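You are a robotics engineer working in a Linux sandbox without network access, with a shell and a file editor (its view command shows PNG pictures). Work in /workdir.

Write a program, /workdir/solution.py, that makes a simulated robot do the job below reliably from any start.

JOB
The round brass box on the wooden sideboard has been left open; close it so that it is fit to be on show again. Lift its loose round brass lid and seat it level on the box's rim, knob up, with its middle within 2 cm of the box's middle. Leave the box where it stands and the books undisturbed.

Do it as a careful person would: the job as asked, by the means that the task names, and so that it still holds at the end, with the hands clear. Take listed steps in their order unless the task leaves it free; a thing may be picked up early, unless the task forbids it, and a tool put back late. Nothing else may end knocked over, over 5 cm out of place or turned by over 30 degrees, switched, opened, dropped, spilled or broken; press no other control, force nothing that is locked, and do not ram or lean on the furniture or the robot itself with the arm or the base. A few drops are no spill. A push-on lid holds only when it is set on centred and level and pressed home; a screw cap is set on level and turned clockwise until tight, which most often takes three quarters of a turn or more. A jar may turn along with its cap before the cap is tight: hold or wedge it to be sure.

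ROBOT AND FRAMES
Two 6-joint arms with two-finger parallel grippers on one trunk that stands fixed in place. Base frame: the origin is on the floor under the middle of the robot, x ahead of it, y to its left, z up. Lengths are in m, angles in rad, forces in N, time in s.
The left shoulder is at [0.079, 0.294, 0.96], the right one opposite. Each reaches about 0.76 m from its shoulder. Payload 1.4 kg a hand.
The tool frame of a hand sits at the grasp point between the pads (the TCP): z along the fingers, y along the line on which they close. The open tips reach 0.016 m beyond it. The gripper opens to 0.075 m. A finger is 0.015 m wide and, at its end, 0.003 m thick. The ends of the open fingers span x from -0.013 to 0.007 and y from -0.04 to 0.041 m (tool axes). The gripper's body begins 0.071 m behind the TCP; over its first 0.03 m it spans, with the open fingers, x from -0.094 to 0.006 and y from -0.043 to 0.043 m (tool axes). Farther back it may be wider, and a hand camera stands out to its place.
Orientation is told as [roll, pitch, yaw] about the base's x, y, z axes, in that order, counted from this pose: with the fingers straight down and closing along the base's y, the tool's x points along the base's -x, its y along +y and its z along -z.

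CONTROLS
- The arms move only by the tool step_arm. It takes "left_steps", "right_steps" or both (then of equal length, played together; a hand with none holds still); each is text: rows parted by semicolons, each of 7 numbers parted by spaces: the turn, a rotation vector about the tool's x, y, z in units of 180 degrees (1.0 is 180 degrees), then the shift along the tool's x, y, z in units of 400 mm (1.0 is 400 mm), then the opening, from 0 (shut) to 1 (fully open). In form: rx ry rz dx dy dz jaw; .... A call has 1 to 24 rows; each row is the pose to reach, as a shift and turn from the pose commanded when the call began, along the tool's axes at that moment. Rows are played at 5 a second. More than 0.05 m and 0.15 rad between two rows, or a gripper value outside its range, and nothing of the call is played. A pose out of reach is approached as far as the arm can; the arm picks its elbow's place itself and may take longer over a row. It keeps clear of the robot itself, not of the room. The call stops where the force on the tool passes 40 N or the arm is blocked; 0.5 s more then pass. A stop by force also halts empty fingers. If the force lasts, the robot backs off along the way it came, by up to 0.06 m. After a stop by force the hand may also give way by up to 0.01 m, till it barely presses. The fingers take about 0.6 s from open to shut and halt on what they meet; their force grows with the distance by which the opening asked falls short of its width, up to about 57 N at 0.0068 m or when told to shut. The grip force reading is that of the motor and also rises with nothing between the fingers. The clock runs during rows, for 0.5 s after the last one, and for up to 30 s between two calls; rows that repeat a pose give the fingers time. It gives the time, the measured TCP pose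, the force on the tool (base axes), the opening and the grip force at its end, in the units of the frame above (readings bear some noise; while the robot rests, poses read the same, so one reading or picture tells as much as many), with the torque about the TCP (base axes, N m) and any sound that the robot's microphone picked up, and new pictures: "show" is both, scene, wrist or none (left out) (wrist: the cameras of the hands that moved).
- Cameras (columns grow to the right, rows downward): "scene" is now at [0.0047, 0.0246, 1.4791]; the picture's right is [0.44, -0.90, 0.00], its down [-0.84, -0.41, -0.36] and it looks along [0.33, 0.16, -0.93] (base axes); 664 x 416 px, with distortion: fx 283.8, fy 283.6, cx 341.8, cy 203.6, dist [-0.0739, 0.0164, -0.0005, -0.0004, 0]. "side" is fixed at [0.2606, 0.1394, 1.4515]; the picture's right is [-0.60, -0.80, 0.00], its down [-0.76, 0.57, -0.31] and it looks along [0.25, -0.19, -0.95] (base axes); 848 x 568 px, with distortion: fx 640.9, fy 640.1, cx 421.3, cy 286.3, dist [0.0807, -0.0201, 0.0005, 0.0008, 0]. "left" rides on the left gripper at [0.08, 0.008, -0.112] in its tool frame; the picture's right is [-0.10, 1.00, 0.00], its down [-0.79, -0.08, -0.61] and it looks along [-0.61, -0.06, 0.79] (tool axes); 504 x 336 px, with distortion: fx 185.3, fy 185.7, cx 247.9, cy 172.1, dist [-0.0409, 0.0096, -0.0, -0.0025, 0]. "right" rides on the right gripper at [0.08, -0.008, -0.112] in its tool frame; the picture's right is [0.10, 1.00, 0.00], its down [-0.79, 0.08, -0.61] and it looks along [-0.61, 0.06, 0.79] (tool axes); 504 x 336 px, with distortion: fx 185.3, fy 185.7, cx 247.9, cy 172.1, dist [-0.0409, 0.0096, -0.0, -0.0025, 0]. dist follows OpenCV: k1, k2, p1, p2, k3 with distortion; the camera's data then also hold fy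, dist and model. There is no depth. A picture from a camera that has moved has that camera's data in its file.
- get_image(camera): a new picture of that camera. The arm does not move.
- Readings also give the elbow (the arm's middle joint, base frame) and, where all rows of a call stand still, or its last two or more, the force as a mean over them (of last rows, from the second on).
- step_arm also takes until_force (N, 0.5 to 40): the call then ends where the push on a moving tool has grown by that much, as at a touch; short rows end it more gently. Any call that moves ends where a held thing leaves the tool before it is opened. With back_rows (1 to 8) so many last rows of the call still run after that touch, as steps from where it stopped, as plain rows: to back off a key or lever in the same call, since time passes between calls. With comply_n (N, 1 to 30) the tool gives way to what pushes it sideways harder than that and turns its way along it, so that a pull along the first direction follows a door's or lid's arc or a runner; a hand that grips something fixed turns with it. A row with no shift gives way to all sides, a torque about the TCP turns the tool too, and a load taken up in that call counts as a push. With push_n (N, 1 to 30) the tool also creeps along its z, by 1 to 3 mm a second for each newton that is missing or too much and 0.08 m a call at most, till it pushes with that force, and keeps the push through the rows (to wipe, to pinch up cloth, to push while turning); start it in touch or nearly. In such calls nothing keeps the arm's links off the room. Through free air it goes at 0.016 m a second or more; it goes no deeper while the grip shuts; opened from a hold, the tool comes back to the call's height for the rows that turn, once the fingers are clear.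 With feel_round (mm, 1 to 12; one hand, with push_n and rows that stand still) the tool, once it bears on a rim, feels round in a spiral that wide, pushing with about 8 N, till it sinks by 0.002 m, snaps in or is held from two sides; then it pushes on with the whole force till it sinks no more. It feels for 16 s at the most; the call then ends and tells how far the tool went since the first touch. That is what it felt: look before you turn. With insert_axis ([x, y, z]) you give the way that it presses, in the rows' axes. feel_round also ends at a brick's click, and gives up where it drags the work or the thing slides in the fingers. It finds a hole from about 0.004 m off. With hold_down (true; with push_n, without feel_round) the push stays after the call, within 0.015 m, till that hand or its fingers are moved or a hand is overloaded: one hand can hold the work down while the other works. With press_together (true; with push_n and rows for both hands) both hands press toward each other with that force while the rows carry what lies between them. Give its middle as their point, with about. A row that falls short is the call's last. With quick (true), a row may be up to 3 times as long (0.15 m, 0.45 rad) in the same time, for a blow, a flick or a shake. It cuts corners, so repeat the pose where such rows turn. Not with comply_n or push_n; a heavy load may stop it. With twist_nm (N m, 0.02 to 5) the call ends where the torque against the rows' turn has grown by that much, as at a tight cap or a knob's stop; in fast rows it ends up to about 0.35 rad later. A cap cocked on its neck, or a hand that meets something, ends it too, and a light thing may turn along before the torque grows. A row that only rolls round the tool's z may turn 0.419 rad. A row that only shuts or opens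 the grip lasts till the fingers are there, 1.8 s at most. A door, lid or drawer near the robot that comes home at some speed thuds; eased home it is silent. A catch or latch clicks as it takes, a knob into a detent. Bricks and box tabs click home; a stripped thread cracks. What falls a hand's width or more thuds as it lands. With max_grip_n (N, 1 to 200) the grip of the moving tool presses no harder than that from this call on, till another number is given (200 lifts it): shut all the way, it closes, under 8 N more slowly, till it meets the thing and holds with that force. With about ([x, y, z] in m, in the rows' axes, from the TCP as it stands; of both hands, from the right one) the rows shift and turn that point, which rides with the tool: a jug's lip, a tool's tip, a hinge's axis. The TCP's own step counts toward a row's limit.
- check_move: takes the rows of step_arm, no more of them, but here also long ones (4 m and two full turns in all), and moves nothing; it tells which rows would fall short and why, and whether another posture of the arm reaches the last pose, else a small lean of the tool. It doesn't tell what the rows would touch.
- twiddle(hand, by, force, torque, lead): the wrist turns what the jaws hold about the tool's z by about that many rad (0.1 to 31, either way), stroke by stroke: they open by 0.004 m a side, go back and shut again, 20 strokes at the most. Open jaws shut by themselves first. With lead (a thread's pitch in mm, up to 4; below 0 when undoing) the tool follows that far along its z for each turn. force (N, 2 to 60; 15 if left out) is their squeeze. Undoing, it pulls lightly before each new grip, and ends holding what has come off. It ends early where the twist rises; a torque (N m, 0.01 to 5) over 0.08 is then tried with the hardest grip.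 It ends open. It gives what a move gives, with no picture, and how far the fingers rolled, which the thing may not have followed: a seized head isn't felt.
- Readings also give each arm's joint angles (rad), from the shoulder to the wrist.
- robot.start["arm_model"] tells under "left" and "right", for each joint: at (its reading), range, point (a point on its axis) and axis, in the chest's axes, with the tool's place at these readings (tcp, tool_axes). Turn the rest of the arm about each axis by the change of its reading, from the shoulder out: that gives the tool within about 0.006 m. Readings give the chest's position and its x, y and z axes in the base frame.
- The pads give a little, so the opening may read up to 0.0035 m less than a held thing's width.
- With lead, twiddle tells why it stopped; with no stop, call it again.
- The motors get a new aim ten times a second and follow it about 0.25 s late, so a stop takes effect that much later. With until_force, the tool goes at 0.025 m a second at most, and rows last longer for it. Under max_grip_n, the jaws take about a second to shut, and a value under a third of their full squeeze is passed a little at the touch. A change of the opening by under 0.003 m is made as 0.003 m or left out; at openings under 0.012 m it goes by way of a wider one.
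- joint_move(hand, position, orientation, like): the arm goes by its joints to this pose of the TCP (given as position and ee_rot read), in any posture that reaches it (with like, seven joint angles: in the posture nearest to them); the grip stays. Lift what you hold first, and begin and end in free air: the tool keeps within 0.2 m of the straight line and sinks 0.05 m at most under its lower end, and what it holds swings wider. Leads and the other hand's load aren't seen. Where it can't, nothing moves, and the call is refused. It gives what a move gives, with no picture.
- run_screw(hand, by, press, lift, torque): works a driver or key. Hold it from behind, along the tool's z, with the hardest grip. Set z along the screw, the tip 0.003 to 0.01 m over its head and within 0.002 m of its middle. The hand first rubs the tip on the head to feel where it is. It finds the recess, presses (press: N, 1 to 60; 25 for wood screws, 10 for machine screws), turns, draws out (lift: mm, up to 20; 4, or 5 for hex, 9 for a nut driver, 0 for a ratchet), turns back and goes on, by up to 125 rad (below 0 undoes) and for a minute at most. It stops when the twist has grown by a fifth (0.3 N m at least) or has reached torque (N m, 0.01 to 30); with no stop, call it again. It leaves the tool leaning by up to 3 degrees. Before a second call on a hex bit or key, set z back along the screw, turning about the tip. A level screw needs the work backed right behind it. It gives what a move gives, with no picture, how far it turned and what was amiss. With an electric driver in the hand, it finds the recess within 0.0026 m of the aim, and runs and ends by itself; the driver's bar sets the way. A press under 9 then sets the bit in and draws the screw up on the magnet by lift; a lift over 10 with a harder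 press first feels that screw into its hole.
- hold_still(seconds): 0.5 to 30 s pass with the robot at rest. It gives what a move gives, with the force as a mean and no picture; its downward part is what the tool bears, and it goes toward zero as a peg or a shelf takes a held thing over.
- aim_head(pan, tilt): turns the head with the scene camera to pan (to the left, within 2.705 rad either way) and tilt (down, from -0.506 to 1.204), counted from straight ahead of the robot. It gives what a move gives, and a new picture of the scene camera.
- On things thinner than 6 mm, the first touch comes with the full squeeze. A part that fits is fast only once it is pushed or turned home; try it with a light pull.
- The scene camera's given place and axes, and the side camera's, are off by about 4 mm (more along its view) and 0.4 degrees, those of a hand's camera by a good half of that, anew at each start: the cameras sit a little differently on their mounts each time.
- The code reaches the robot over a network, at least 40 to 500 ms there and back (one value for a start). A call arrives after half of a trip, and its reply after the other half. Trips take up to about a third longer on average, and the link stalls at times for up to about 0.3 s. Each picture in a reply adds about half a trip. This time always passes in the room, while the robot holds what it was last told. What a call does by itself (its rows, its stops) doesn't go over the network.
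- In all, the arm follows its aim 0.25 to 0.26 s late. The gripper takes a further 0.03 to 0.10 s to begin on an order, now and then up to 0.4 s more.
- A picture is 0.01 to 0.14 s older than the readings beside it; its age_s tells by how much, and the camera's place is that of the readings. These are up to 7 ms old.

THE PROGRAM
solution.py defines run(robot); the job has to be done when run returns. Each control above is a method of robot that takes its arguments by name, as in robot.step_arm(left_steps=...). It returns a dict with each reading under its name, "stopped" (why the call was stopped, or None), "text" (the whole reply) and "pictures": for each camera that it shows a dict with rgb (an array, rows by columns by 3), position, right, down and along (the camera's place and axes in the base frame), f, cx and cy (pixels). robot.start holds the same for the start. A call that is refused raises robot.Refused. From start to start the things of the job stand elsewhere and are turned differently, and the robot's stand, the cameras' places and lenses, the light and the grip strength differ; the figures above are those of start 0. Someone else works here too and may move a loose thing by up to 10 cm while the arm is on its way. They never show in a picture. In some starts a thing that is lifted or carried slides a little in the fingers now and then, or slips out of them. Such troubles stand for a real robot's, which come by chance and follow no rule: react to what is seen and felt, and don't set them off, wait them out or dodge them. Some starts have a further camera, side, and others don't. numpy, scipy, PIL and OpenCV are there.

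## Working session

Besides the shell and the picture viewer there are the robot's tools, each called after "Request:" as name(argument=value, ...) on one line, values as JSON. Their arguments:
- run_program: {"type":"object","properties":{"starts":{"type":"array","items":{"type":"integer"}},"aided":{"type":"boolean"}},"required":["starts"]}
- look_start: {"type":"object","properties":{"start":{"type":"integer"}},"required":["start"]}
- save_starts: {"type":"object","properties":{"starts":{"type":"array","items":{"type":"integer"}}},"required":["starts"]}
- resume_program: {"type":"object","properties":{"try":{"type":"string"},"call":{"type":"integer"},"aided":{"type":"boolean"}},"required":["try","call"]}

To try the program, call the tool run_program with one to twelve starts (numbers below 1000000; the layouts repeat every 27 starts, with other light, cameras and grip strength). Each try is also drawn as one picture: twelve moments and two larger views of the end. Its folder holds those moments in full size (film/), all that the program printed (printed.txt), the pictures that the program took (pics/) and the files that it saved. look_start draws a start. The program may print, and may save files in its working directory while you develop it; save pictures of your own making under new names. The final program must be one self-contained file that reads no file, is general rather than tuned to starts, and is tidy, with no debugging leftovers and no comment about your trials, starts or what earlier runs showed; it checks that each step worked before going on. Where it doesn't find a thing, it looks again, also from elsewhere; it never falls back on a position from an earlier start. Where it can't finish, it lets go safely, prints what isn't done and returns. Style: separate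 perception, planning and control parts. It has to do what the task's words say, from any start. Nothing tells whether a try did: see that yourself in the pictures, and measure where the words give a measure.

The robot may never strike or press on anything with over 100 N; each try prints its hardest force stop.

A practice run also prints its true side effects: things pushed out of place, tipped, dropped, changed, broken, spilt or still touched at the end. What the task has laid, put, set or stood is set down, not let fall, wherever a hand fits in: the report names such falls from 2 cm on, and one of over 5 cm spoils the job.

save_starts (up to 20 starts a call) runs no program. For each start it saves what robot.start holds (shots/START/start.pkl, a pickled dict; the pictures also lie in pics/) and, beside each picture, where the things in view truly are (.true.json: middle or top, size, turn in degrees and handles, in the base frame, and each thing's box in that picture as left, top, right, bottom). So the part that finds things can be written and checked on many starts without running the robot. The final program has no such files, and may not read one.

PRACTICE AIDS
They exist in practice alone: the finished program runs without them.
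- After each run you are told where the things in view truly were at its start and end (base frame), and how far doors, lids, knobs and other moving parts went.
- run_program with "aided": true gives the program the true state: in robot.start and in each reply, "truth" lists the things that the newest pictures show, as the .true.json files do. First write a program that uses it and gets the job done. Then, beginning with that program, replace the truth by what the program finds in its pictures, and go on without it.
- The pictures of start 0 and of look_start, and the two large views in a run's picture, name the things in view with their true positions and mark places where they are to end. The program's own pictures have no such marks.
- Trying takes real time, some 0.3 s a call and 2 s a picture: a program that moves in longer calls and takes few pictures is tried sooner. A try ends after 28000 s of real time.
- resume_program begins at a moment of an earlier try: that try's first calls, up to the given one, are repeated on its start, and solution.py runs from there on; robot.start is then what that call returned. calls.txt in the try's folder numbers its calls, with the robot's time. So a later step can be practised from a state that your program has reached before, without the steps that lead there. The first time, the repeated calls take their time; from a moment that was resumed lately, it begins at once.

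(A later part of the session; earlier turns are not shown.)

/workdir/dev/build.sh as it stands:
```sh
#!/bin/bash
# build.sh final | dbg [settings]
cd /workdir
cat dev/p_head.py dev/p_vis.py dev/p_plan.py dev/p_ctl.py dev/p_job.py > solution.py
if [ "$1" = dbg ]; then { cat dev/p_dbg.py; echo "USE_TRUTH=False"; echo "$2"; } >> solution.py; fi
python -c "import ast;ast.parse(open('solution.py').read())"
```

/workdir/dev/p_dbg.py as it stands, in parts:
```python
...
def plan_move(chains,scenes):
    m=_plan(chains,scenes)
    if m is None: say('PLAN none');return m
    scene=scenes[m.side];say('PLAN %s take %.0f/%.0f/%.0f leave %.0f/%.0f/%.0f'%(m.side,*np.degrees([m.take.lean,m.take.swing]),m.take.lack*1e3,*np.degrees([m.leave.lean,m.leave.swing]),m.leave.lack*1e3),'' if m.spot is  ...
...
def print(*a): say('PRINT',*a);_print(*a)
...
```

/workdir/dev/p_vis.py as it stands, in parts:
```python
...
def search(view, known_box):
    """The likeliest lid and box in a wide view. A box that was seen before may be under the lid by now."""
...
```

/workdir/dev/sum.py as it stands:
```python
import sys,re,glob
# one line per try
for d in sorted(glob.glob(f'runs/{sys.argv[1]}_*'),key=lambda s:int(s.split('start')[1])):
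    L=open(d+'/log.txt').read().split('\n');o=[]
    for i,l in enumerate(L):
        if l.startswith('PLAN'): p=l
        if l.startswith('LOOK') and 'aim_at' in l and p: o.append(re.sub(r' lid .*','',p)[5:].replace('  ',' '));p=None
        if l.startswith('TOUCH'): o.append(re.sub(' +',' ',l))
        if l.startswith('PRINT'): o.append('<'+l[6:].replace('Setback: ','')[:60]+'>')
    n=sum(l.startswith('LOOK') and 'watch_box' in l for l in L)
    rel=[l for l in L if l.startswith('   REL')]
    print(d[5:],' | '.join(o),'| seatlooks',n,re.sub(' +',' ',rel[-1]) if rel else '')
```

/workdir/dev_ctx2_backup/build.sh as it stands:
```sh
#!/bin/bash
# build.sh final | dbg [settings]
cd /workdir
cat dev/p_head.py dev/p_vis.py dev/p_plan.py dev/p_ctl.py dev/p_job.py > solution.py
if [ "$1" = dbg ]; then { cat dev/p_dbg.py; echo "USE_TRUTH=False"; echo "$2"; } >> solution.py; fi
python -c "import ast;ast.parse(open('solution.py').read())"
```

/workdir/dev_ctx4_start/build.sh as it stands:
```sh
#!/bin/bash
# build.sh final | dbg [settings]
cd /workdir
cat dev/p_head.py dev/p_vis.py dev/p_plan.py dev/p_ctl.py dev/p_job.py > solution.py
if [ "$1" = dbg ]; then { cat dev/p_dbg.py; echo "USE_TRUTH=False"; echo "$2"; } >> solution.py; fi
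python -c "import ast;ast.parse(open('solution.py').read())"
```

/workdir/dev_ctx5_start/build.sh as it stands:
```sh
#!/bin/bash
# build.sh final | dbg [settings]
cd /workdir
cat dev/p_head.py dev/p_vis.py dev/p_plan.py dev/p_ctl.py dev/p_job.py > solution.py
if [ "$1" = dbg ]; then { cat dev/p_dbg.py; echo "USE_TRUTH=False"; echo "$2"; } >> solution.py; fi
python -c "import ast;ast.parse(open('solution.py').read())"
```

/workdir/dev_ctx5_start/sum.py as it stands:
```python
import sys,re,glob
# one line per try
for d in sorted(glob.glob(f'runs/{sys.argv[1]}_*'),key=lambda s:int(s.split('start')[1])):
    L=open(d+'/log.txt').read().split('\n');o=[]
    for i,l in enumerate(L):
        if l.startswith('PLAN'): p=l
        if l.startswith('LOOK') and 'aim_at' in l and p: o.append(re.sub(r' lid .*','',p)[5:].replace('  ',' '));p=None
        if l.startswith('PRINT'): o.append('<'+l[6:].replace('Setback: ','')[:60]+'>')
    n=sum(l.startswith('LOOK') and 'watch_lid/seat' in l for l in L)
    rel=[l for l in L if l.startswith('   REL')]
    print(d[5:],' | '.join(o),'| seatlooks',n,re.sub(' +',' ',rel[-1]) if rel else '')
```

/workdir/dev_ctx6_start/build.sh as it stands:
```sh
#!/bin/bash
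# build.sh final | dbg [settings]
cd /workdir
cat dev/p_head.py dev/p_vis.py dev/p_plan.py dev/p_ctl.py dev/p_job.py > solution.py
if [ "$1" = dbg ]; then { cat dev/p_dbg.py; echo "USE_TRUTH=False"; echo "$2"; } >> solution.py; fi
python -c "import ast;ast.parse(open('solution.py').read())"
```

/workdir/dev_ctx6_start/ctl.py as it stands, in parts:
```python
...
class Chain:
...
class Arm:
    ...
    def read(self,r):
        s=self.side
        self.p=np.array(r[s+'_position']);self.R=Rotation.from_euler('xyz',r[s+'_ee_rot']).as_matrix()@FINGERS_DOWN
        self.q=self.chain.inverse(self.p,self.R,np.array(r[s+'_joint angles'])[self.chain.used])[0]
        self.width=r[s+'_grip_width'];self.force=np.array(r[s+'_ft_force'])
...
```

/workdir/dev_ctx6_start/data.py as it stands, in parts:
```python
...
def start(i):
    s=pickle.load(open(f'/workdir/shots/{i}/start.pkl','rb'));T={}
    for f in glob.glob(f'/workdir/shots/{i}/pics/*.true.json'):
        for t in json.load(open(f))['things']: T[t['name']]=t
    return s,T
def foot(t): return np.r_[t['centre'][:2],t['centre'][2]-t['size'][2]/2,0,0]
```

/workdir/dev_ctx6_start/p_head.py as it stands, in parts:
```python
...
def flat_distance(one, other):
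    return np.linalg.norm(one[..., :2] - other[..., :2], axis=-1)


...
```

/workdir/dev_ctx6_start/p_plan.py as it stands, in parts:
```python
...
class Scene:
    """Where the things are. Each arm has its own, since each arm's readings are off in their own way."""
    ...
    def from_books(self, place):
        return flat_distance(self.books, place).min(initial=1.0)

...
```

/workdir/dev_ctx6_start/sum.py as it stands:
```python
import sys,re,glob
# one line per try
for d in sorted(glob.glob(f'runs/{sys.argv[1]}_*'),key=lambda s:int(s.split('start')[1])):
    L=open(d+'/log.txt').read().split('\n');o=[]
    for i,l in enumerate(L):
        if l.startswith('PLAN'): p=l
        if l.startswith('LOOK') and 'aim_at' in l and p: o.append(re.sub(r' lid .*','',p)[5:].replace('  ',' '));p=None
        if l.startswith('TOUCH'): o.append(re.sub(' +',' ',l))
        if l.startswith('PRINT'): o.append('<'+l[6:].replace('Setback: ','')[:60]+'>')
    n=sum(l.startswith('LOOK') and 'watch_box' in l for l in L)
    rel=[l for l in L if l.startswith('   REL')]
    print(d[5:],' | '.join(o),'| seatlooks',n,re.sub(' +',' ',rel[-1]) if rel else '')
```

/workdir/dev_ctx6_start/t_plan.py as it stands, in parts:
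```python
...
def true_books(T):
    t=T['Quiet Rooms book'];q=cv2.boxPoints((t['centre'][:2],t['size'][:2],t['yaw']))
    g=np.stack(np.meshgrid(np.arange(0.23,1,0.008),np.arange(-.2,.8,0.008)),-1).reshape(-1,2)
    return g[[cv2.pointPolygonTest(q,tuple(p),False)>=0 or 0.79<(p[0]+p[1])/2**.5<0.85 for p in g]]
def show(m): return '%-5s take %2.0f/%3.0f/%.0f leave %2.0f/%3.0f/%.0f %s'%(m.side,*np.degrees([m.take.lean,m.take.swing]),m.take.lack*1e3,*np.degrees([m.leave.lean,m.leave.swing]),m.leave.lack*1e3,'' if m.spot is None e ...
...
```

View /workdir/runs/033_start43/film.png

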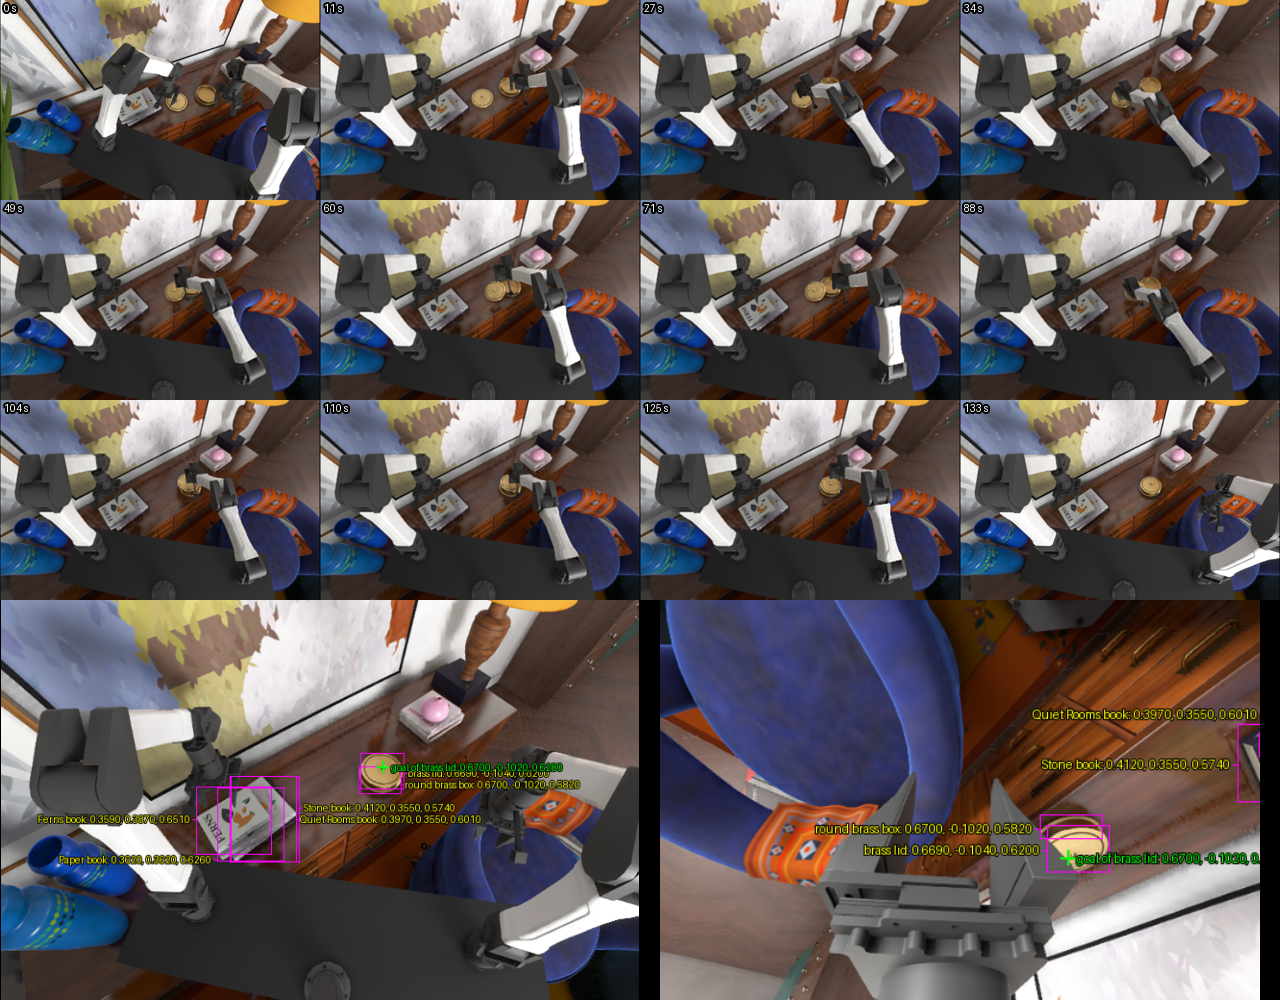

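Request:
run_program(starts=[87,114,133,160,65,73,141,187], aided=true)

```text
start 87: the program ran to its end; ended at 234 s after 90 calls; force stops 0; side effects: none; picture: runs/034_start87/film.png
truly, at the start (base frame, m): brass lid middle [0.649, 0.155, 0.58], turned -137.0 degrees; round brass box middle [0.711, -0.078, 0.582], turned 131.0 degrees; Quiet Rooms book middle [0.351, 0.378, 0.601], turned -39.0 degrees; Paper book middle [0.315, 0.385, 0.626], turned -48.0 degrees; Ferns book middle [0.312, 0.409, 0.651], turned -43.0 degrees; Stone book middle [0.365, 0.378, 0.574], turned -45.0 degrees; far top sideboard drawer middle [0.437, 0.284, 0.426], slid to 0.0 (shut 0.0, open 0.3)
truly, at the end (base frame, m): brass lid middle [0.707, -0.08, 0.62], turned -152.0 degrees; round brass box middle [0.71, -0.079, 0.582], turned 131.0 degrees; Ferns book middle [0.312, 0.409, 0.651], turned -43.0 degrees; Paper book middle [0.315, 0.385, 0.626], turned -48.0 degrees; Quiet Rooms book middle [0.351, 0.378, 0.601], turned -39.0 degrees; Stone book middle [0.365, 0.378, 0.574], turned -45.0 degrees
truly, parts that move: far top sideboard drawer slides from 0 (shut) to 300 (open) mm: 0 at the start, 0 to 0 on the way, 0 at the end; near top sideboard drawer slides from 0 (shut) to 300 (open) mm: 0 at the start, 0 to 0 on the way, 0 at the end; near middle sideboard drawer slides from 0 (shut) to 300 (open) mm: 0 at the start, 0 to 0 on the way, 0 at the end; far middle sideboard drawer slides from 0 (shut) to 300 (open) mm: 0 at the start, 0 to 0 on the way, 0 at the end
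Setback: the lid has moved.
The box is closed.

start 114: the program ran to its end; ended at 156 s after 68 calls; force stops 0; side effects: none; picture: runs/034_start114/film.png
truly, at the start (base frame, m): brass lid middle [0.649, 0.155, 0.58], turned -137.0 degrees; round brass box middle [0.711, -0.078, 0.582], turned 131.0 degrees; Paper book middle [0.315, 0.385, 0.626], turned -48.0 degrees; Ferns book middle [0.312, 0.409, 0.651], turned -43.0 degrees; Quiet Rooms book middle [0.351, 0.378, 0.601], turned -39.0 degrees; Stone book middle [0.365, 0.378, 0.574], turned -45.0 degrees; far top sideboard drawer middle [0.437, 0.284, 0.426], slid to 0.0 (shut 0.0, open 0.3)
truly, at the end (base frame, m): brass lid middle [0.707, -0.078, 0.62], turned -155.0 degrees; round brass box middle [0.711, -0.078, 0.582], turned 131.0 degrees; Ferns book middle [0.312, 0.409, 0.651], turned -43.0 degrees; Paper book middle [0.315, 0.385, 0.626], turned -48.0 degrees; Quiet Rooms book middle [0.351, 0.378, 0.601], turned -39.0 degrees; Stone book middle [0.365, 0.378, 0.574], turned -45.0 degrees
truly, parts that move: far top sideboard drawer slides from 0 (shut) to 300 (open) mm: 0 at the start, 0 to 0 on the way, 0 at the end; near top sideboard drawer slides from 0 (shut) to 300 (open) mm: 0 at the start, 0 to 0 on the way, 0 at the end; near middle sideboard drawer slides from 0 (shut) to 300 (open) mm: 0 at the start, 0 to 0 on the way, 0 at the end; far middle sideboard drawer slides from 0 (shut) to 300 (open) mm: 0 at the start, 0 to 0 on the way, 0 at the end
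The box is closed.

start 133: the program ran to its end; ended at 157 s after 73 calls; force stops 0; side effects: none; picture: runs/034_start133/film.png
truly, at the start (base frame, m): brass lid middle [0.556, 0.154, 0.58], turned -24.0 degrees; round brass box middle [0.709, -0.029, 0.582], turned -62.0 degrees; Ferns book middle [0.345, 0.444, 0.651], turned -43.0 degrees; Paper book middle [0.349, 0.419, 0.626], turned -48.0 degrees; Quiet Rooms book middle [0.384, 0.412, 0.601], turned -39.0 degrees; Stone book middle [0.398, 0.412, 0.574], turned -45.0 degrees
truly, at the end (base frame, m): brass lid middle [0.709, -0.028, 0.62], turned -43.0 degrees; round brass box middle [0.709, -0.029, 0.582], turned -62.0 degrees; Ferns book middle [0.345, 0.444, 0.651], turned -43.0 degrees; Paper book middle [0.349, 0.419, 0.626], turned -48.0 degrees; Quiet Rooms book middle [0.384, 0.412, 0.601], turned -39.0 degrees; Stone book middle [0.398, 0.412, 0.574], turned -45.0 degrees; far top sideboard drawer middle [0.401, 0.32, 0.426], slid to 0.0 (shut 0.0, open 0.3)
truly, parts that move: far top sideboard drawer slides from 0 (shut) to 300 (open) mm: 0 at the start, 0 to 0 on the way, 0 at the end; near top sideboard drawer slides from 0 (shut) to 300 (open) mm: 0 at the start, 0 to 0 on the way, 0 at the end; near middle sideboard drawer slides from 0 (shut) to 300 (open) mm: 0 at the start, 0 to 0 on the way, 0 at the end; far middle sideboard drawer slides from 0 (shut) to 300 (open) mm: 0 at the start, 0 to 0 on the way, 0 at the end
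The box is closed.

start 160: the program ran to its end; ended at 248 s after 102 calls; force stops 0; side effects: none; picture: runs/034_start160/film.png
truly, at the start (base frame, m): brass lid middle [0.556, 0.154, 0.58], turned -24.0 degrees; round brass box middle [0.709, -0.029, 0.582], turned -62.0 degrees; Ferns book middle [0.345, 0.444, 0.651], turned -43.0 degrees; Paper book middle [0.349, 0.419, 0.626], turned -48.0 degrees; Quiet Rooms book middle [0.384, 0.412, 0.601], turned -39.0 degrees; Stone book middle [0.398, 0.412, 0.574], turned -45.0 degrees; short blue vase middle [0.108, 0.815, 0.707], turned 45.0 degrees; tall blue vase middle [-0.037, 0.769, 0.757], turned 45.0 degrees
truly, at the end (base frame, m): brass lid middle [0.709, -0.028, 0.62], turned -53.0 degrees; round brass box middle [0.709, -0.029, 0.582], turned -62.0 degrees; Ferns book middle [0.345, 0.444, 0.651], turned -43.0 degrees; Paper book middle [0.349, 0.419, 0.626], turned -48.0 degrees; Quiet Rooms book middle [0.384, 0.412, 0.601], turned -39.0 degrees; Stone book middle [0.398, 0.412, 0.574], turned -45.0 degrees; far top sideboard drawer middle [0.401, 0.32, 0.426], slid to 0.0 (shut 0.0, open 0.3)
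truly, parts that move: far top sideboard drawer slides from 0 (shut) to 300 (open) mm: 0 at the start, 0 to 0 on the way, 0 at the end; near top sideboard drawer slides from 0 (shut) to 300 (open) mm: 0 at the start, 0 to 0 on the way, 0 at the end; near middle sideboard drawer slides from 0 (shut) to 300 (open) mm: 0 at the start, 0 to 0 on the way, 0 at the end; far middle sideboard drawer slides from 0 (shut) to 300 (open) mm: 0 at the start, 0 to 0 on the way, 0 at the end
Setback: right arm: stopped in row 17 (right hand): the held thing left the tool; the commanded pose is now the measured one.
The box is closed.

start 65: the program ran to its end; ended at 149 s after 61 calls; force stops 0; side effects: none; picture: runs/034_start65/film.png
truly, at the start (base frame, m): brass lid middle [0.576, 0.146, 0.58], turned 135.0 degrees; round brass box middle [0.687, -0.034, 0.582], turned 136.0 degrees; Ferns book middle [0.345, 0.373, 0.651], turned -43.0 degrees; Paper book middle [0.349, 0.349, 0.626], turned -48.0 degrees; Quiet Rooms book middle [0.384, 0.341, 0.601], turned -39.0 degrees; Stone book middle [0.398, 0.341, 0.574], turned -45.0 degrees; far top sideboard drawer middle [0.401, 0.249, 0.426], slid to 0.0 (shut 0.0, open 0.3)
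truly, at the end (base frame, m): brass lid middle [0.687, -0.036, 0.62], turned 102.0 degrees; round brass box middle [0.687, -0.034, 0.582], turned 136.0 degrees; Ferns book middle [0.345, 0.373, 0.651], turned -43.0 degrees; Paper book middle [0.349, 0.349, 0.626], turned -48.0 degrees; Quiet Rooms book middle [0.384, 0.341, 0.601], turned -39.0 degrees; Stone book middle [0.398, 0.341, 0.574], turned -45.0 degrees
truly, parts that move: far top sideboard drawer slides from 0 (shut) to 300 (open) mm: 0 at the start, 0 to 0 on the way, 0 at the end; near top sideboard drawer slides from 0 (shut) to 300 (open) mm: 0 at the start, 0 to 0 on the way, 0 at the end; far middle sideboard drawer slides from 0 (shut) to 300 (open) mm: 0 at the start, 0 to 0 on the way, 0 at the end; near middle sideboard drawer slides from 0 (shut) to 300 (open) mm: 0 at the start, 0 to 0 on the way, 0 at the end
Setback: left arm: stopped in row 17 (left hand): the held thing left the tool; the commanded pose is now the measured one.
The box is closed.

start 73: the program ran to its end; ended at 159 s after 68 calls; force stops 0; side effects: none; picture: runs/034_start73/film.png
truly, at the start (base frame, m): brass lid middle [0.728, 0.176, 0.58], turned -160.0 degrees; round brass box middle [0.658, -0.116, 0.582], turned -70.0 degrees; Ferns book middle [0.409, 0.367, 0.651], turned -43.0 degrees; Paper book middle [0.413, 0.342, 0.626], turned -48.0 degrees; Quiet Rooms book middle [0.448, 0.335, 0.601], turned -39.0 degrees; Stone book middle [0.463, 0.335, 0.574], turned -45.0 degrees; far top sideboard drawer middle [0.437, 0.214, 0.426], slid to 0.0 (shut 0.0, open 0.3)
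truly, at the end (base frame, m): brass lid middle [0.656, -0.118, 0.62], turned 151.0 degrees; round brass box middle [0.658, -0.116, 0.582], turned -70.0 degrees; Ferns book middle [0.409, 0.367, 0.651], turned -43.0 degrees; Paper book middle [0.413, 0.342, 0.626], turned -48.0 degrees; Quiet Rooms book middle [0.448, 0.335, 0.601], turned -39.0 degrees; Stone book middle [0.463, 0.335, 0.574], turned -45.0 degrees; short blue vase middle [0.143, 0.708, 0.707], turned 45.0 degrees
truly, parts that move: far top sideboard drawer slides from 0 (shut) to 300 (open) mm: 0 at the start, 0 to 0 on the way, 0 at the end; near top sideboard drawer slides from 0 (shut) to 300 (open) mm: 0 at the start, 0 to 0 on the way, 0 at the end; near middle sideboard drawer slides from 0 (shut) to 300 (open) mm: 0 at the start, 0 to 0 on the way, 0 at the end; far middle sideboard drawer slides from 0 (shut) to 300 (open) mm: 0 at the start, 0 to 0 on the way, 0 at the end
The box is closed.

start 141: the program ran to its end; ended at 181 s after 78 calls; force stops 0; side effects: none; picture: runs/034_start141/film.png
truly, at the start (base frame, m): brass lid middle [0.649, 0.155, 0.58], turned -137.0 degrees; round brass box middle [0.711, -0.078, 0.582], turned 131.0 degrees; Paper book middle [0.315, 0.385, 0.626], turned -48.0 degrees; Ferns book middle [0.312, 0.409, 0.651], turned -43.0 degrees; Quiet Rooms book middle [0.351, 0.378, 0.601], turned -39.0 degrees; Stone book middle [0.365, 0.378, 0.574], turned -45.0 degrees; far top sideboard drawer middle [0.437, 0.284, 0.426], slid to 0.0 (shut 0.0, open 0.3)
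truly, at the end (base frame, m): brass lid middle [0.71, -0.077, 0.62], turned -174.0 degrees; round brass box middle [0.711, -0.078, 0.582], turned 131.0 degrees; Ferns book middle [0.312, 0.409, 0.651], turned -43.0 degrees; Paper book middle [0.315, 0.385, 0.626], turned -48.0 degrees; Quiet Rooms book middle [0.351, 0.378, 0.601], turned -39.0 degrees; Stone book middle [0.365, 0.378, 0.574], turned -45.0 degrees
truly, parts that move: far top sideboard drawer slides from 0 (shut) to 300 (open) mm: 0 at the start, 0 to 0 on the way, 0 at the end; near top sideboard drawer slides from 0 (shut) to 300 (open) mm: 0 at the start, 0 to 0 on the way, 0 at the end; near middle sideboard drawer slides from 0 (shut) to 300 (open) mm: 0 at the start, 0 to 0 on the way, 0 at the end; far middle sideboard drawer slides from 0 (shut) to 300 (open) mm: 0 at the start, 0 to 0 on the way, 0 at the end
Setback: the lid has moved.
The box is closed.

start 187: the program ran to its end; ended at 217 s after 77 calls; force stops 0; side effects: none; picture: runs/034_start187/film.png
truly, at the start (base frame, m): brass lid middle [0.556, 0.154, 0.58], turned -24.0 degrees; round brass box middle [0.709, -0.029, 0.582], turned -62.0 degrees; Paper book middle [0.349, 0.419, 0.626], turned -48.0 degrees; Quiet Rooms book middle [0.384, 0.412, 0.601], turned -39.0 degrees; Ferns book middle [0.345, 0.444, 0.651], turned -43.0 degrees; Stone book middle [0.398, 0.412, 0.574], turned -45.0 degrees; far top sideboard drawer middle [0.401, 0.32, 0.426], slid to 0.0 (shut 0.0, open 0.3)
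truly, at the end (base frame, m): brass lid middle [0.709, -0.03, 0.62], turned -49.0 degrees; round brass box middle [0.709, -0.029, 0.582], turned -62.0 degrees; Ferns book middle [0.345, 0.444, 0.651], turned -43.0 degrees; Paper book middle [0.349, 0.419, 0.626], turned -48.0 degrees; Quiet Rooms book middle [0.384, 0.412, 0.601], turned -39.0 degrees; Stone book middle [0.398, 0.412, 0.574], turned -45.0 degrees; far top sideboard drawer middle [0.401, 0.32, 0.426], slid to 0.0 (shut 0.0, open 0.3)
truly, parts that move: far top sideboard drawer slides from 0 (shut) to 300 (open) mm: 0 at the start, 0 to 0 on the way, 0 at the end; near top sideboard drawer slides from 0 (shut) to 300 (open) mm: 0 at the start, 0 to 0 on the way, 0 at the end; near middle sideboard drawer slides from 0 (shut) to 300 (open) mm: 0 at the start, 0 to 0 on the way, 0 at the end; far middle sideboard drawer slides from 0 (shut) to 300 (open) mm: 0 at the start, 0 to 0 on the way, 0 at the end
Setback: the lid has moved.
The box is closed.
```

```bash
cd /workdir; python dev/sum.py 034; python dev/lg.py 034_start160 | cut -c1-200 | tail -32
```

```text
034_start65 left take 30/20/0 leave 30/10/0 [518.7 80.7] | <left arm: stopped in row 17 (left hand): the held thing left> | right take 54/0/0 leave 54/0/0  | TOUCH True [-0.2 0.3 1.7] | <The box is closed.> | seatlooks 3  REL [ 0.9 -1.6 -0.7] slant [ 0.1 -0.2]
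034_start73 left take 58/10/10 leave 58/0/0 [523.5 18.4] | right take 36/0/0 leave 36/0/1  | TOUCH True [-1.6 -0.8 1.7] | <The box is closed.> | seatlooks 4  REL [-0.7 -1.7 -1. ] slant [0.1 0.1]
034_start87 left take 36/0/0 leave 36/0/0 [545.9 124.5] | <the lid has moved.> | left take 56/0/0 leave 56/10/0 [551. 128.2] | right take 58/0/0 leave 58/0/10  | TOUCH False [0.5 7.4 3.7] | TOUCH True [0.2 7.1 1.6] | <The box is closed.> | seatlooks 6  REL [-2.2 -1.5 -0.3] slant [-0.2 -0.1]
034_start114 left take 36/0/1 leave 36/10/0 [548.8 124.4] | right take 58/0/0 leave 58/0/6  | TOUCH True [0.1 1.4 3.3] | <The box is closed.> | seatlooks 4  REL [-1.5 0.6 -1.4] slant [-0. -0.1]
034_start133 left take 30/0/0 leave 30/0/0 [548.9 138.6] | right take 58/0/0 leave 58/0/12  | TOUCH True [-3.4 0.4 1.3] | <The box is closed.> | seatlooks 5  REL [ 0.1 1.4 -0.2] slant [-0. -0.4]
034_start141 left take 38/0/0 leave 38/30/0 [549.2 111. ] | <the lid has moved.> | left take 34/0/0 leave 34/0/0 [545.2 118.7] | right take 58/0/0 leave 58/0/5  | TOUCH True [ 0.6 12.1 1.7] | <The box is closed.> | seatlooks 3  REL [-0.1 1.8 -1.4] slant [ 0.1 -0.3]
034_start160 left take 30/0/0 leave 30/0/0 [544.9 139.4] | right take 58/0/0 leave 58/0/15  | <right arm: stopped in row 17 (right hand): the held thing le> | right take 62/10/0 leave 62/0/10  | TOUCH True [-0.1 0.9 0.8] | <The box is closed.> | seatlooks 5  REL [ 0.8 1.4 -1.3] slant [ 0. -0.]
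034_start187 left take 30/0/0 leave 30/0/0 [544.9 138.1] | <the lid has moved.> | left take 30/0/0 leave 30/0/0 [552.1 140.3] | right take 58/0/0 leave 58/0/7  | TOUCH True [0. 1. 1.8] | <The box is closed.> | seatlooks 3  REL [ 0.8 -1. -0.2] slant [-0.2 -0.2]
#5 aim_at_knob/take L32.2/1.58 T[556 154 559.5] t0 | lid m0.91 s[-2.9 -0.8] dg[-2.7 -2.3 0.3]
#6 aim_at_knob/take L32.9/1.45 T[556 154 559.5] t0 | lid m0.74 s[-3.1 -0.8] dg[-1.7 -1.1 -0.1]
#7 watch_lid/carry/put_aside L31.9/1.50 T[552 157 577.5] t1 | lid m0.71 s[-2.5 -1.1] dg[0.3 2.3 0.3]
#8 watch_lid/put_aside L34.9/1.49 T[562 141 582.5] t3 | lid m0.76 s[-5.9 -1.9] dg[0.1 1 -0.7]
SURVEY lid [551.1 145.3 559.9] [0.1 -0.6] box [711.6 -29.3 560.4] true lid [548 144 559.5] 0
PLAN right take 58/0/0 leave 58/0/13 lid [563.9 155.3 580 ] box [724.4 -19.3 580.5]
#9 inspect L37.9/1.02 T[548 144 559.5] t0 | box m0.83 s[-5.2 0.7] dg[3.1 0.2 -0.7] e[18.5 9.9 20.3]
#10 inspect L37.3/1.36 T[548 144 559.5] t0 | lid m0.85 s[-5.3 -1.3] dg[-6.7 13.2 1.7] e[12.3 24.6 21.4]
PLAN right take 58/0/0 leave 58/0/15 lid [560.3 168.6 580.9] box [727.5 -19.1 579.8]
#11 aim_at_knob/take L62.4/1.21 T[548 144 559.5] t0 | lid m0.85 s[-5.4 -2.2] dg[-10.4 -2.2 2 ]
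#12 aim_at_knob/take L63.6/1.18 T[548 144 559.5] t0 | lid m0.79 s[-5.1 -2.1] dg[-4.1 -0.7 1.7]
#13 aim_at_knob/take L63.3/0.93 T[548 144 559.5] t0 | lid m0.56 s[-4.9 -2 ] dg[-3 -0.2 -1.5]
#14 watch_lid/carry/seat L61.8/1.01 T[547 143 579.5] t1 | lid m0.63 s[-4.8 -1.5] dg[0.6 -0.6 0.5]
PRINT Setback: right arm: stopped in row 17 (right hand): the held thing left the tool; the commanded pose is now the measured one.
SURVEY lid [629.4 72.5 585.3] [-13.2 14.4] box [711.6 -29.3 560.4] true lid [622 78 583.5] 21
PLAN right take 62/0/0 leave 62/0/10 lid [645.3 82.7 604.7] box [727.5 -19.1 579.8]
#15 inspect L37.8/1.01 T[622 78 583.5] t21 | lid m0.75 s[-20.1 17.2] dg[-3.1 3.1 -8.3] e[20.2 7.8 12.8] | box m0.78 s[-5.3 0.7] dg[-0.5 2.6 1.1] e[18 12.5 21.4] REL [-81.1 101.8 -24.4] slant [-14.8 16
PLAN right take 62/10/0 leave 62/0/10 lid [642.2 85.8 596.3] box [727 -16.5 580.9]
#16 aim_at_knob/take L67.0/1.21 T[622 78 583.5] t21 | lid m0.51 s[-18.8 15.8] dg[-14.6 5.5 14.5]
#17 aim_at_knob/take L65.9/1.19 T[622 78 583.5] t21 | lid m0.74 s[-19.2 15.3] dg[-3.6 -0.4 0.4]
#18 aim_at_knob/take L66.9/0.94 T[622 78 583.5] t21 | lid m0.64 s[-18.2 16.3] dg[-2.8 -0.8 -3.3]
#19 watch_lid/carry/seat L65.8/1.00 T[621 80 604.5] t21 | lid m0.63 s[-18 16.8] dg[-0.6 -0.5 0.3]
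#20 watch_lid/watch_box/centre L71.0/0.54 T[15 8 28] t11 | lid m0.52 s[-2.5 -10.5] dg[-1 6.6 -2.2] | box m0.85 s[-5.3 -0.1] dg[-4.1 0.9 0.5] REL [11.3 11.8 26.3] slant [2.9 -10.4]
#21 watch_lid/watch_box/centre L70.6/0.63 T[9 0 13] t4 | lid m0.57 s[-3.6 -3.8] dg[-1.9 1.4 0.8] | box m0.62 s[-5.2 -0 ] dg[-10.5 3 3.4] REL [7.8 1.1 11.8] slant [1.6 -3.8]
#22 watch_lid/watch_box/centre L71.7/0.69 T[8 2 16] t2 | lid m0.51 s[-5.7 -0.4] dg[0 0.4 0.4] | box m0.65 s[-5.2 -0.2] dg[-12.5 2.8 4.9] REL [7 2 14.1] slant [-0.5 -0.2]
#23 watch_lid/watch_box/centre L72.1/0.71 T[7 3 18] t3 | lid m0.53 s[-6.1 -0.6] dg[0.1 -0.2 -0.2] | box m0.65 s[-5.2 -0.2] dg[-12.7 2.9 4.9] REL [6.6 2.4 16.3] slant [-0.9 -0.4]
#24 watch_lid/watch_box/centre L72.4/0.74 T[7 3 19] t3 | lid m0.52 s[-6.3 -1 ] dg[0.2 0.6 0.1] | box m0.65 s[-5.2 -0.3] dg[-13 2.7 5.1] REL [5.9 2.9 17.2] slant [-1.1 -0.7]
#25 watch_lid/is_seen_to_miss/seat L71.3/0.72 T[0 1 1] t1 | lid m0.78 s[-5.4 -0.6] dg[-1.1 -0.4 1.4] | box m0.73 s[-5.3 -0.3] dg[-2.3 -1.6 -2.6] REL [0.1 0.8 0.4] slant [-0.1 -0.4]
TOUCH True [-0.1 0.9 0.8]
#26 inspect L38.1/0.98 T[0 1 0] t0 | lid m0.83 s[-5.2 0.7] dg[1.7 -1.6 -1.7] e[16 10.4 19.5] | box m0.89 s[-5.3 0.7] dg[0.9 -3 -0.4] e[18.9 9.5 21 ] REL [0.8 1.4 -1.3] slant [0 -0]
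PRINT The box is closed.
```

```bash
cd /workdir; ls dev shots | head -80; python - <<'EOF'
import glob,re,numpy as np
seen=set()
for d in sorted(glob.glob('runs/*/log.txt')):
    L=open(d).read().split('\n');st=int(d.split('start')[1].split('/')[0])
    pts=[];held=False
    for l in L:
        if l.startswith('LOOK') and 'watch_lid' in l: break
        m=re.search(r'true lid \[(.*?)\]',l)
        if m: pts.append([float(x) for x in m[1].split()][:2])
    if len(pts)>1:
        p=np.array(pts);dd=p[-1]-p[0]
        if np.linalg.norm(dd)>15 and st not in seen: seen.add(st);print(d[5:-8],'layout',st%27,p[0],p[-1],dd,round(np.linalg.norm(dd)),round(np.degrees(np.arctan2(dd[1],dd[0]))))
EOF
```

```text
dev:
base.py
build.sh
cal0.py
cal1.py
cal2.py
cal3.py
cal4.py
ctl.py
data.py
e1.py
e2.py
e3.py
e4.py
e5.py
e6.py
e7.py
e8.py
e9.py
fr.py
fr2.py
kin.py
lg.py
lib.py
mont.py
p_ctl.py
p_dbg.py
p_head.py
p_job.py
p_plan.py
p_vis.py
reach.py
ref.pkl
ref2.pkl
show.py
sum.py
t_books.py
t_books2.py
t_capture.py
t_edge.py
t_fit.py
t_held.py
t_held2.py
t_home.py
t_home2.py
t_j.py
t_knob.py
t_links.py
t_mis.py
t_mov.py
t_off.py
t_one.py
t_other.py
t_plan.py
t_reach.py
t_ref.py
t_rel.py
t_res.py
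t_scene.py
t_survey.py
t_touch.py
t_wrist.py
t_y.py
top.py
vis.py
x1.py

shots:
0
1
10
11
12
13
14
15
16
17
18
013_start21 layout 21 [361. 205.] [420. 128.] [ 59. -77.] 97 -53
014_start6 layout 6 [649. 156.] [724. 201.] [75. 45.] 87 31
021_start25 layout 25 [556. 154.] [618. 172.] [62. 18.] 65 16
031_start106 layout 25 [556. 154.] [635. 169.] [79. 15.] 80 11
031_start60 layout 6 [649. 155.] [695. 206.] [46. 51.] 69 48
032_start32 layout 5 [591. 195.] [554. 130.] [-37. -65.] 75 -120
032_start36 layout 9 [572. 148.] [631.  96.] [ 59. -52.] 79 -41
033_start51 layout 24 [433. 348.] [406. 255.] [-27. -93.] 97 -106
034_start141 layout 6 [649. 155.] [655. 253.] [ 6. 98.] 98 86
034_start187 layout 25 [556. 154.] [634. 156.] [78.  2.] 78 1
034_start87 layout 6 [649. 155.] [704. 139.] [ 55. -16.] 57 -16
```

```bash
cd /workdir; cat dev/t_mov.py; echo ------; cat dev/t_plan.py; ls shots/6; cat shots/6/*scene*.true.json 2>/dev/null | head -40; ls shots/6/pics
```

```text
from lib import *
for run in sys.argv[1:]:
    for i,s in enumerate(pickle.load(open(f'runs/{run}/shots.pkl','rb'))):
        h=Frame(*s['hand']);c=h.rotation.T@(np.array(s['pic']['position'])-h.position)*1e3
        c-=[80,8 if s['side']=='left' else -8,-112]
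        if s['joints'][2]>0.9 and np.linalg.norm(c)<3.5: continue
        e=[(n[-3:],(p[:3]-tf(s['lid'] if 'lid' in n else s['box'],.0205 if 'lid' in n else .0225)[:3])*1e3) for n,g,p,x in s['fits'] if p is not None][-1:]
        print(run,i,s['side'][0],'el %.2f'%s['joints'][2],'cam in tool',c,'along',h.rotation.T@s['pic']['along']*1e3,'age',s['pic'].get('age_s'),*e[0] if e else '')
------
import sys,pickle,time;sys.path.insert(0,'dev')
exec(open('dev/p_head.py').read()+open('dev/p_vis.py').read()+open('dev/p_plan.py').read())
from data import *
np.set_printoptions(linewidth=200,suppress=True,precision=3)
def true_books(T):
    t=T['Quiet Rooms book'];q=cv2.boxPoints((t['centre'][:2],t['size'][:2],t['yaw']))
    g=np.stack(np.meshgrid(np.arange(0.23,1,0.008),np.arange(-.2,.8,0.008)),-1).reshape(-1,2)
    return g[[cv2.pointPolygonTest(q,tuple(p),False)>=0 or 0.79<(p[0]+p[1])/2**.5<0.85 for p in g]]
def show(m): return '%-5s take %2.0f/%3.0f/%.0f leave %2.0f/%3.0f/%.0f %s'%(m.side,*np.degrees([m.take.lean,m.take.swing]),m.take.lack*1e3,*np.degrees([m.leave.lean,m.leave.swing]),m.leave.lack*1e3,'' if m.spot is None else m.spot[:2])
if __name__=='__main__':
  for i in range(27):
    s,T=start(i);chains={h:Chain(s,h) for h in('left','right')}
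    sc=Scene(foot(T['brass lid']),foot(T['round brass box']),true_books(T));t=time.time();out=[]
    try:
        for k in range(3):
            m=plan_move(chains,dict(left=sc,right=sc))
            if m is None: out.append('NONE');break
            out.append(show(m))
            if m.spot is None: break
            out.append('v=%.2f'%(m.spot[:2].sum()/2**.5));sc=replace(sc,lid=m.spot)
    except Setback as e: out.append(str(e))
    print(i,' | '.join(out),'%.1fs'%(time.time()-t))
pics
start.pkl
000_left.json
000_left.png
000_left.true.json
000_right.json
000_right.png
000_right.true.json
000_scene.json
000_scene.png
000_scene.true.json
000_side.json
000_side.png
000_side.true.json
```

```bash
cd /workdir; cat > dev/t_plan_mc.py <<'EOF'
import sys;sys.argv+=['0'];sys.path.insert(0,'dev')
src=open('dev/t_plan.py').read().split("if __name__")[0];exec(src)
rng=np.random.default_rng(int(sys.argv[1]))
n=0
for i in range(int(sys.argv[1])%2,27,2):
    s,T=start(i);chains={h:Chain(s,h) for h in('left','right')}
    lid0,box,books=foot(T['brass lid']),foot(T['round brass box']),true_books(T)
    for ang in np.radians(np.arange(0,360,30)):
        lid=lid0.copy();lid[:2]+=0.098*np.array([np.cos(ang),np.sin(ang)])
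        sc=Scene(lid,box,books);v=lid[:2].sum()/2**.5
        if sc.from_books(lid)<0.088 or flat_distance(lid,box)<0.175 or v<0.41: continue
        out=[];n+=1
        for k in range(3):
            m=plan_move(chains,dict(left=sc,right=sc))
            if m is None: out.append('NONE');break
            out.append(show(m))
            if m.spot is None: break
            sc=replace(sc,lid=m.spot)
        if 'NONE' in out or len(out)>2 or any(float(o.split('/')[2].split()[0])>9 for o in out): print(i,round(np.degrees(ang)),lid[:2],'v %.2f books %.3f'%(v,Scene(lid,box,books).from_books(lid)),' | '.join(out),flush=True)
print('cases',n)
EOF
(timeout 570 python dev/t_plan_mc.py 0 > mc0.txt 2>&1 & timeout 570 python dev/t_plan_mc.py 1 > mc1.txt 2>&1; wait); cat mc0.txt mc1.txt
```

```text
6 0 [0.747 0.156] v 0.64 books 0.152 left  take 58/  0/27 leave 58/ 10/0 [0.557 0.136] | right take 58/  0/0 leave 58/  0/0 
6 330 [0.734 0.107] v 0.59 books 0.196 left  take 58/  0/26 leave 58/ 10/0 [0.554 0.127] | right take 58/  0/0 leave 58/  0/0 
cases 77
19 270 [0.728 0.078] v 0.57 books 0.221 left  take 58/  0/28 leave 58/  0/0 [0.528 0.048] | right take 36/  0/0 leave 36/  0/2 
19 300 [0.777 0.091] v 0.61 books 0.177 NONE
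19 330 [0.813 0.127] v 0.66 books 0.126 NONE
cases 74
```

```bash
cd /workdir; dev/build.sh final; cp solution.py solution_final_a.py; wc -l solution.py; awk 'length>120' solution.py | wc -l; grep -n -i -E "truth|pickle|open\(|debug|start [0-9]|trial|layout" solution.py; python -m pyflakes solution.py 2>&1 | head; python - <<'EOF'
import ast,re
s=open('/workdir/solution.py').read();t=ast.parse(s)
names=[n.name for n in ast.walk(t) if isinstance(n,(ast.FunctionDef,ast.ClassDef))]+[x.id for n in t.body if isinstance(n,ast.Assign) for tt in n.targets for x in ast.walk(tt) if isinstance(x,ast.Name)]
print([n for n in names if len(re.findall(r'\b'+n+r'\b',s))<2])
EOF
md5sum solution.py
```

```text
1125 solution.py
0
python3.13: No module named pyflakes
[]
6d3cd80b6f9a08eb6843c5f0a3a8528c  solution.py
```

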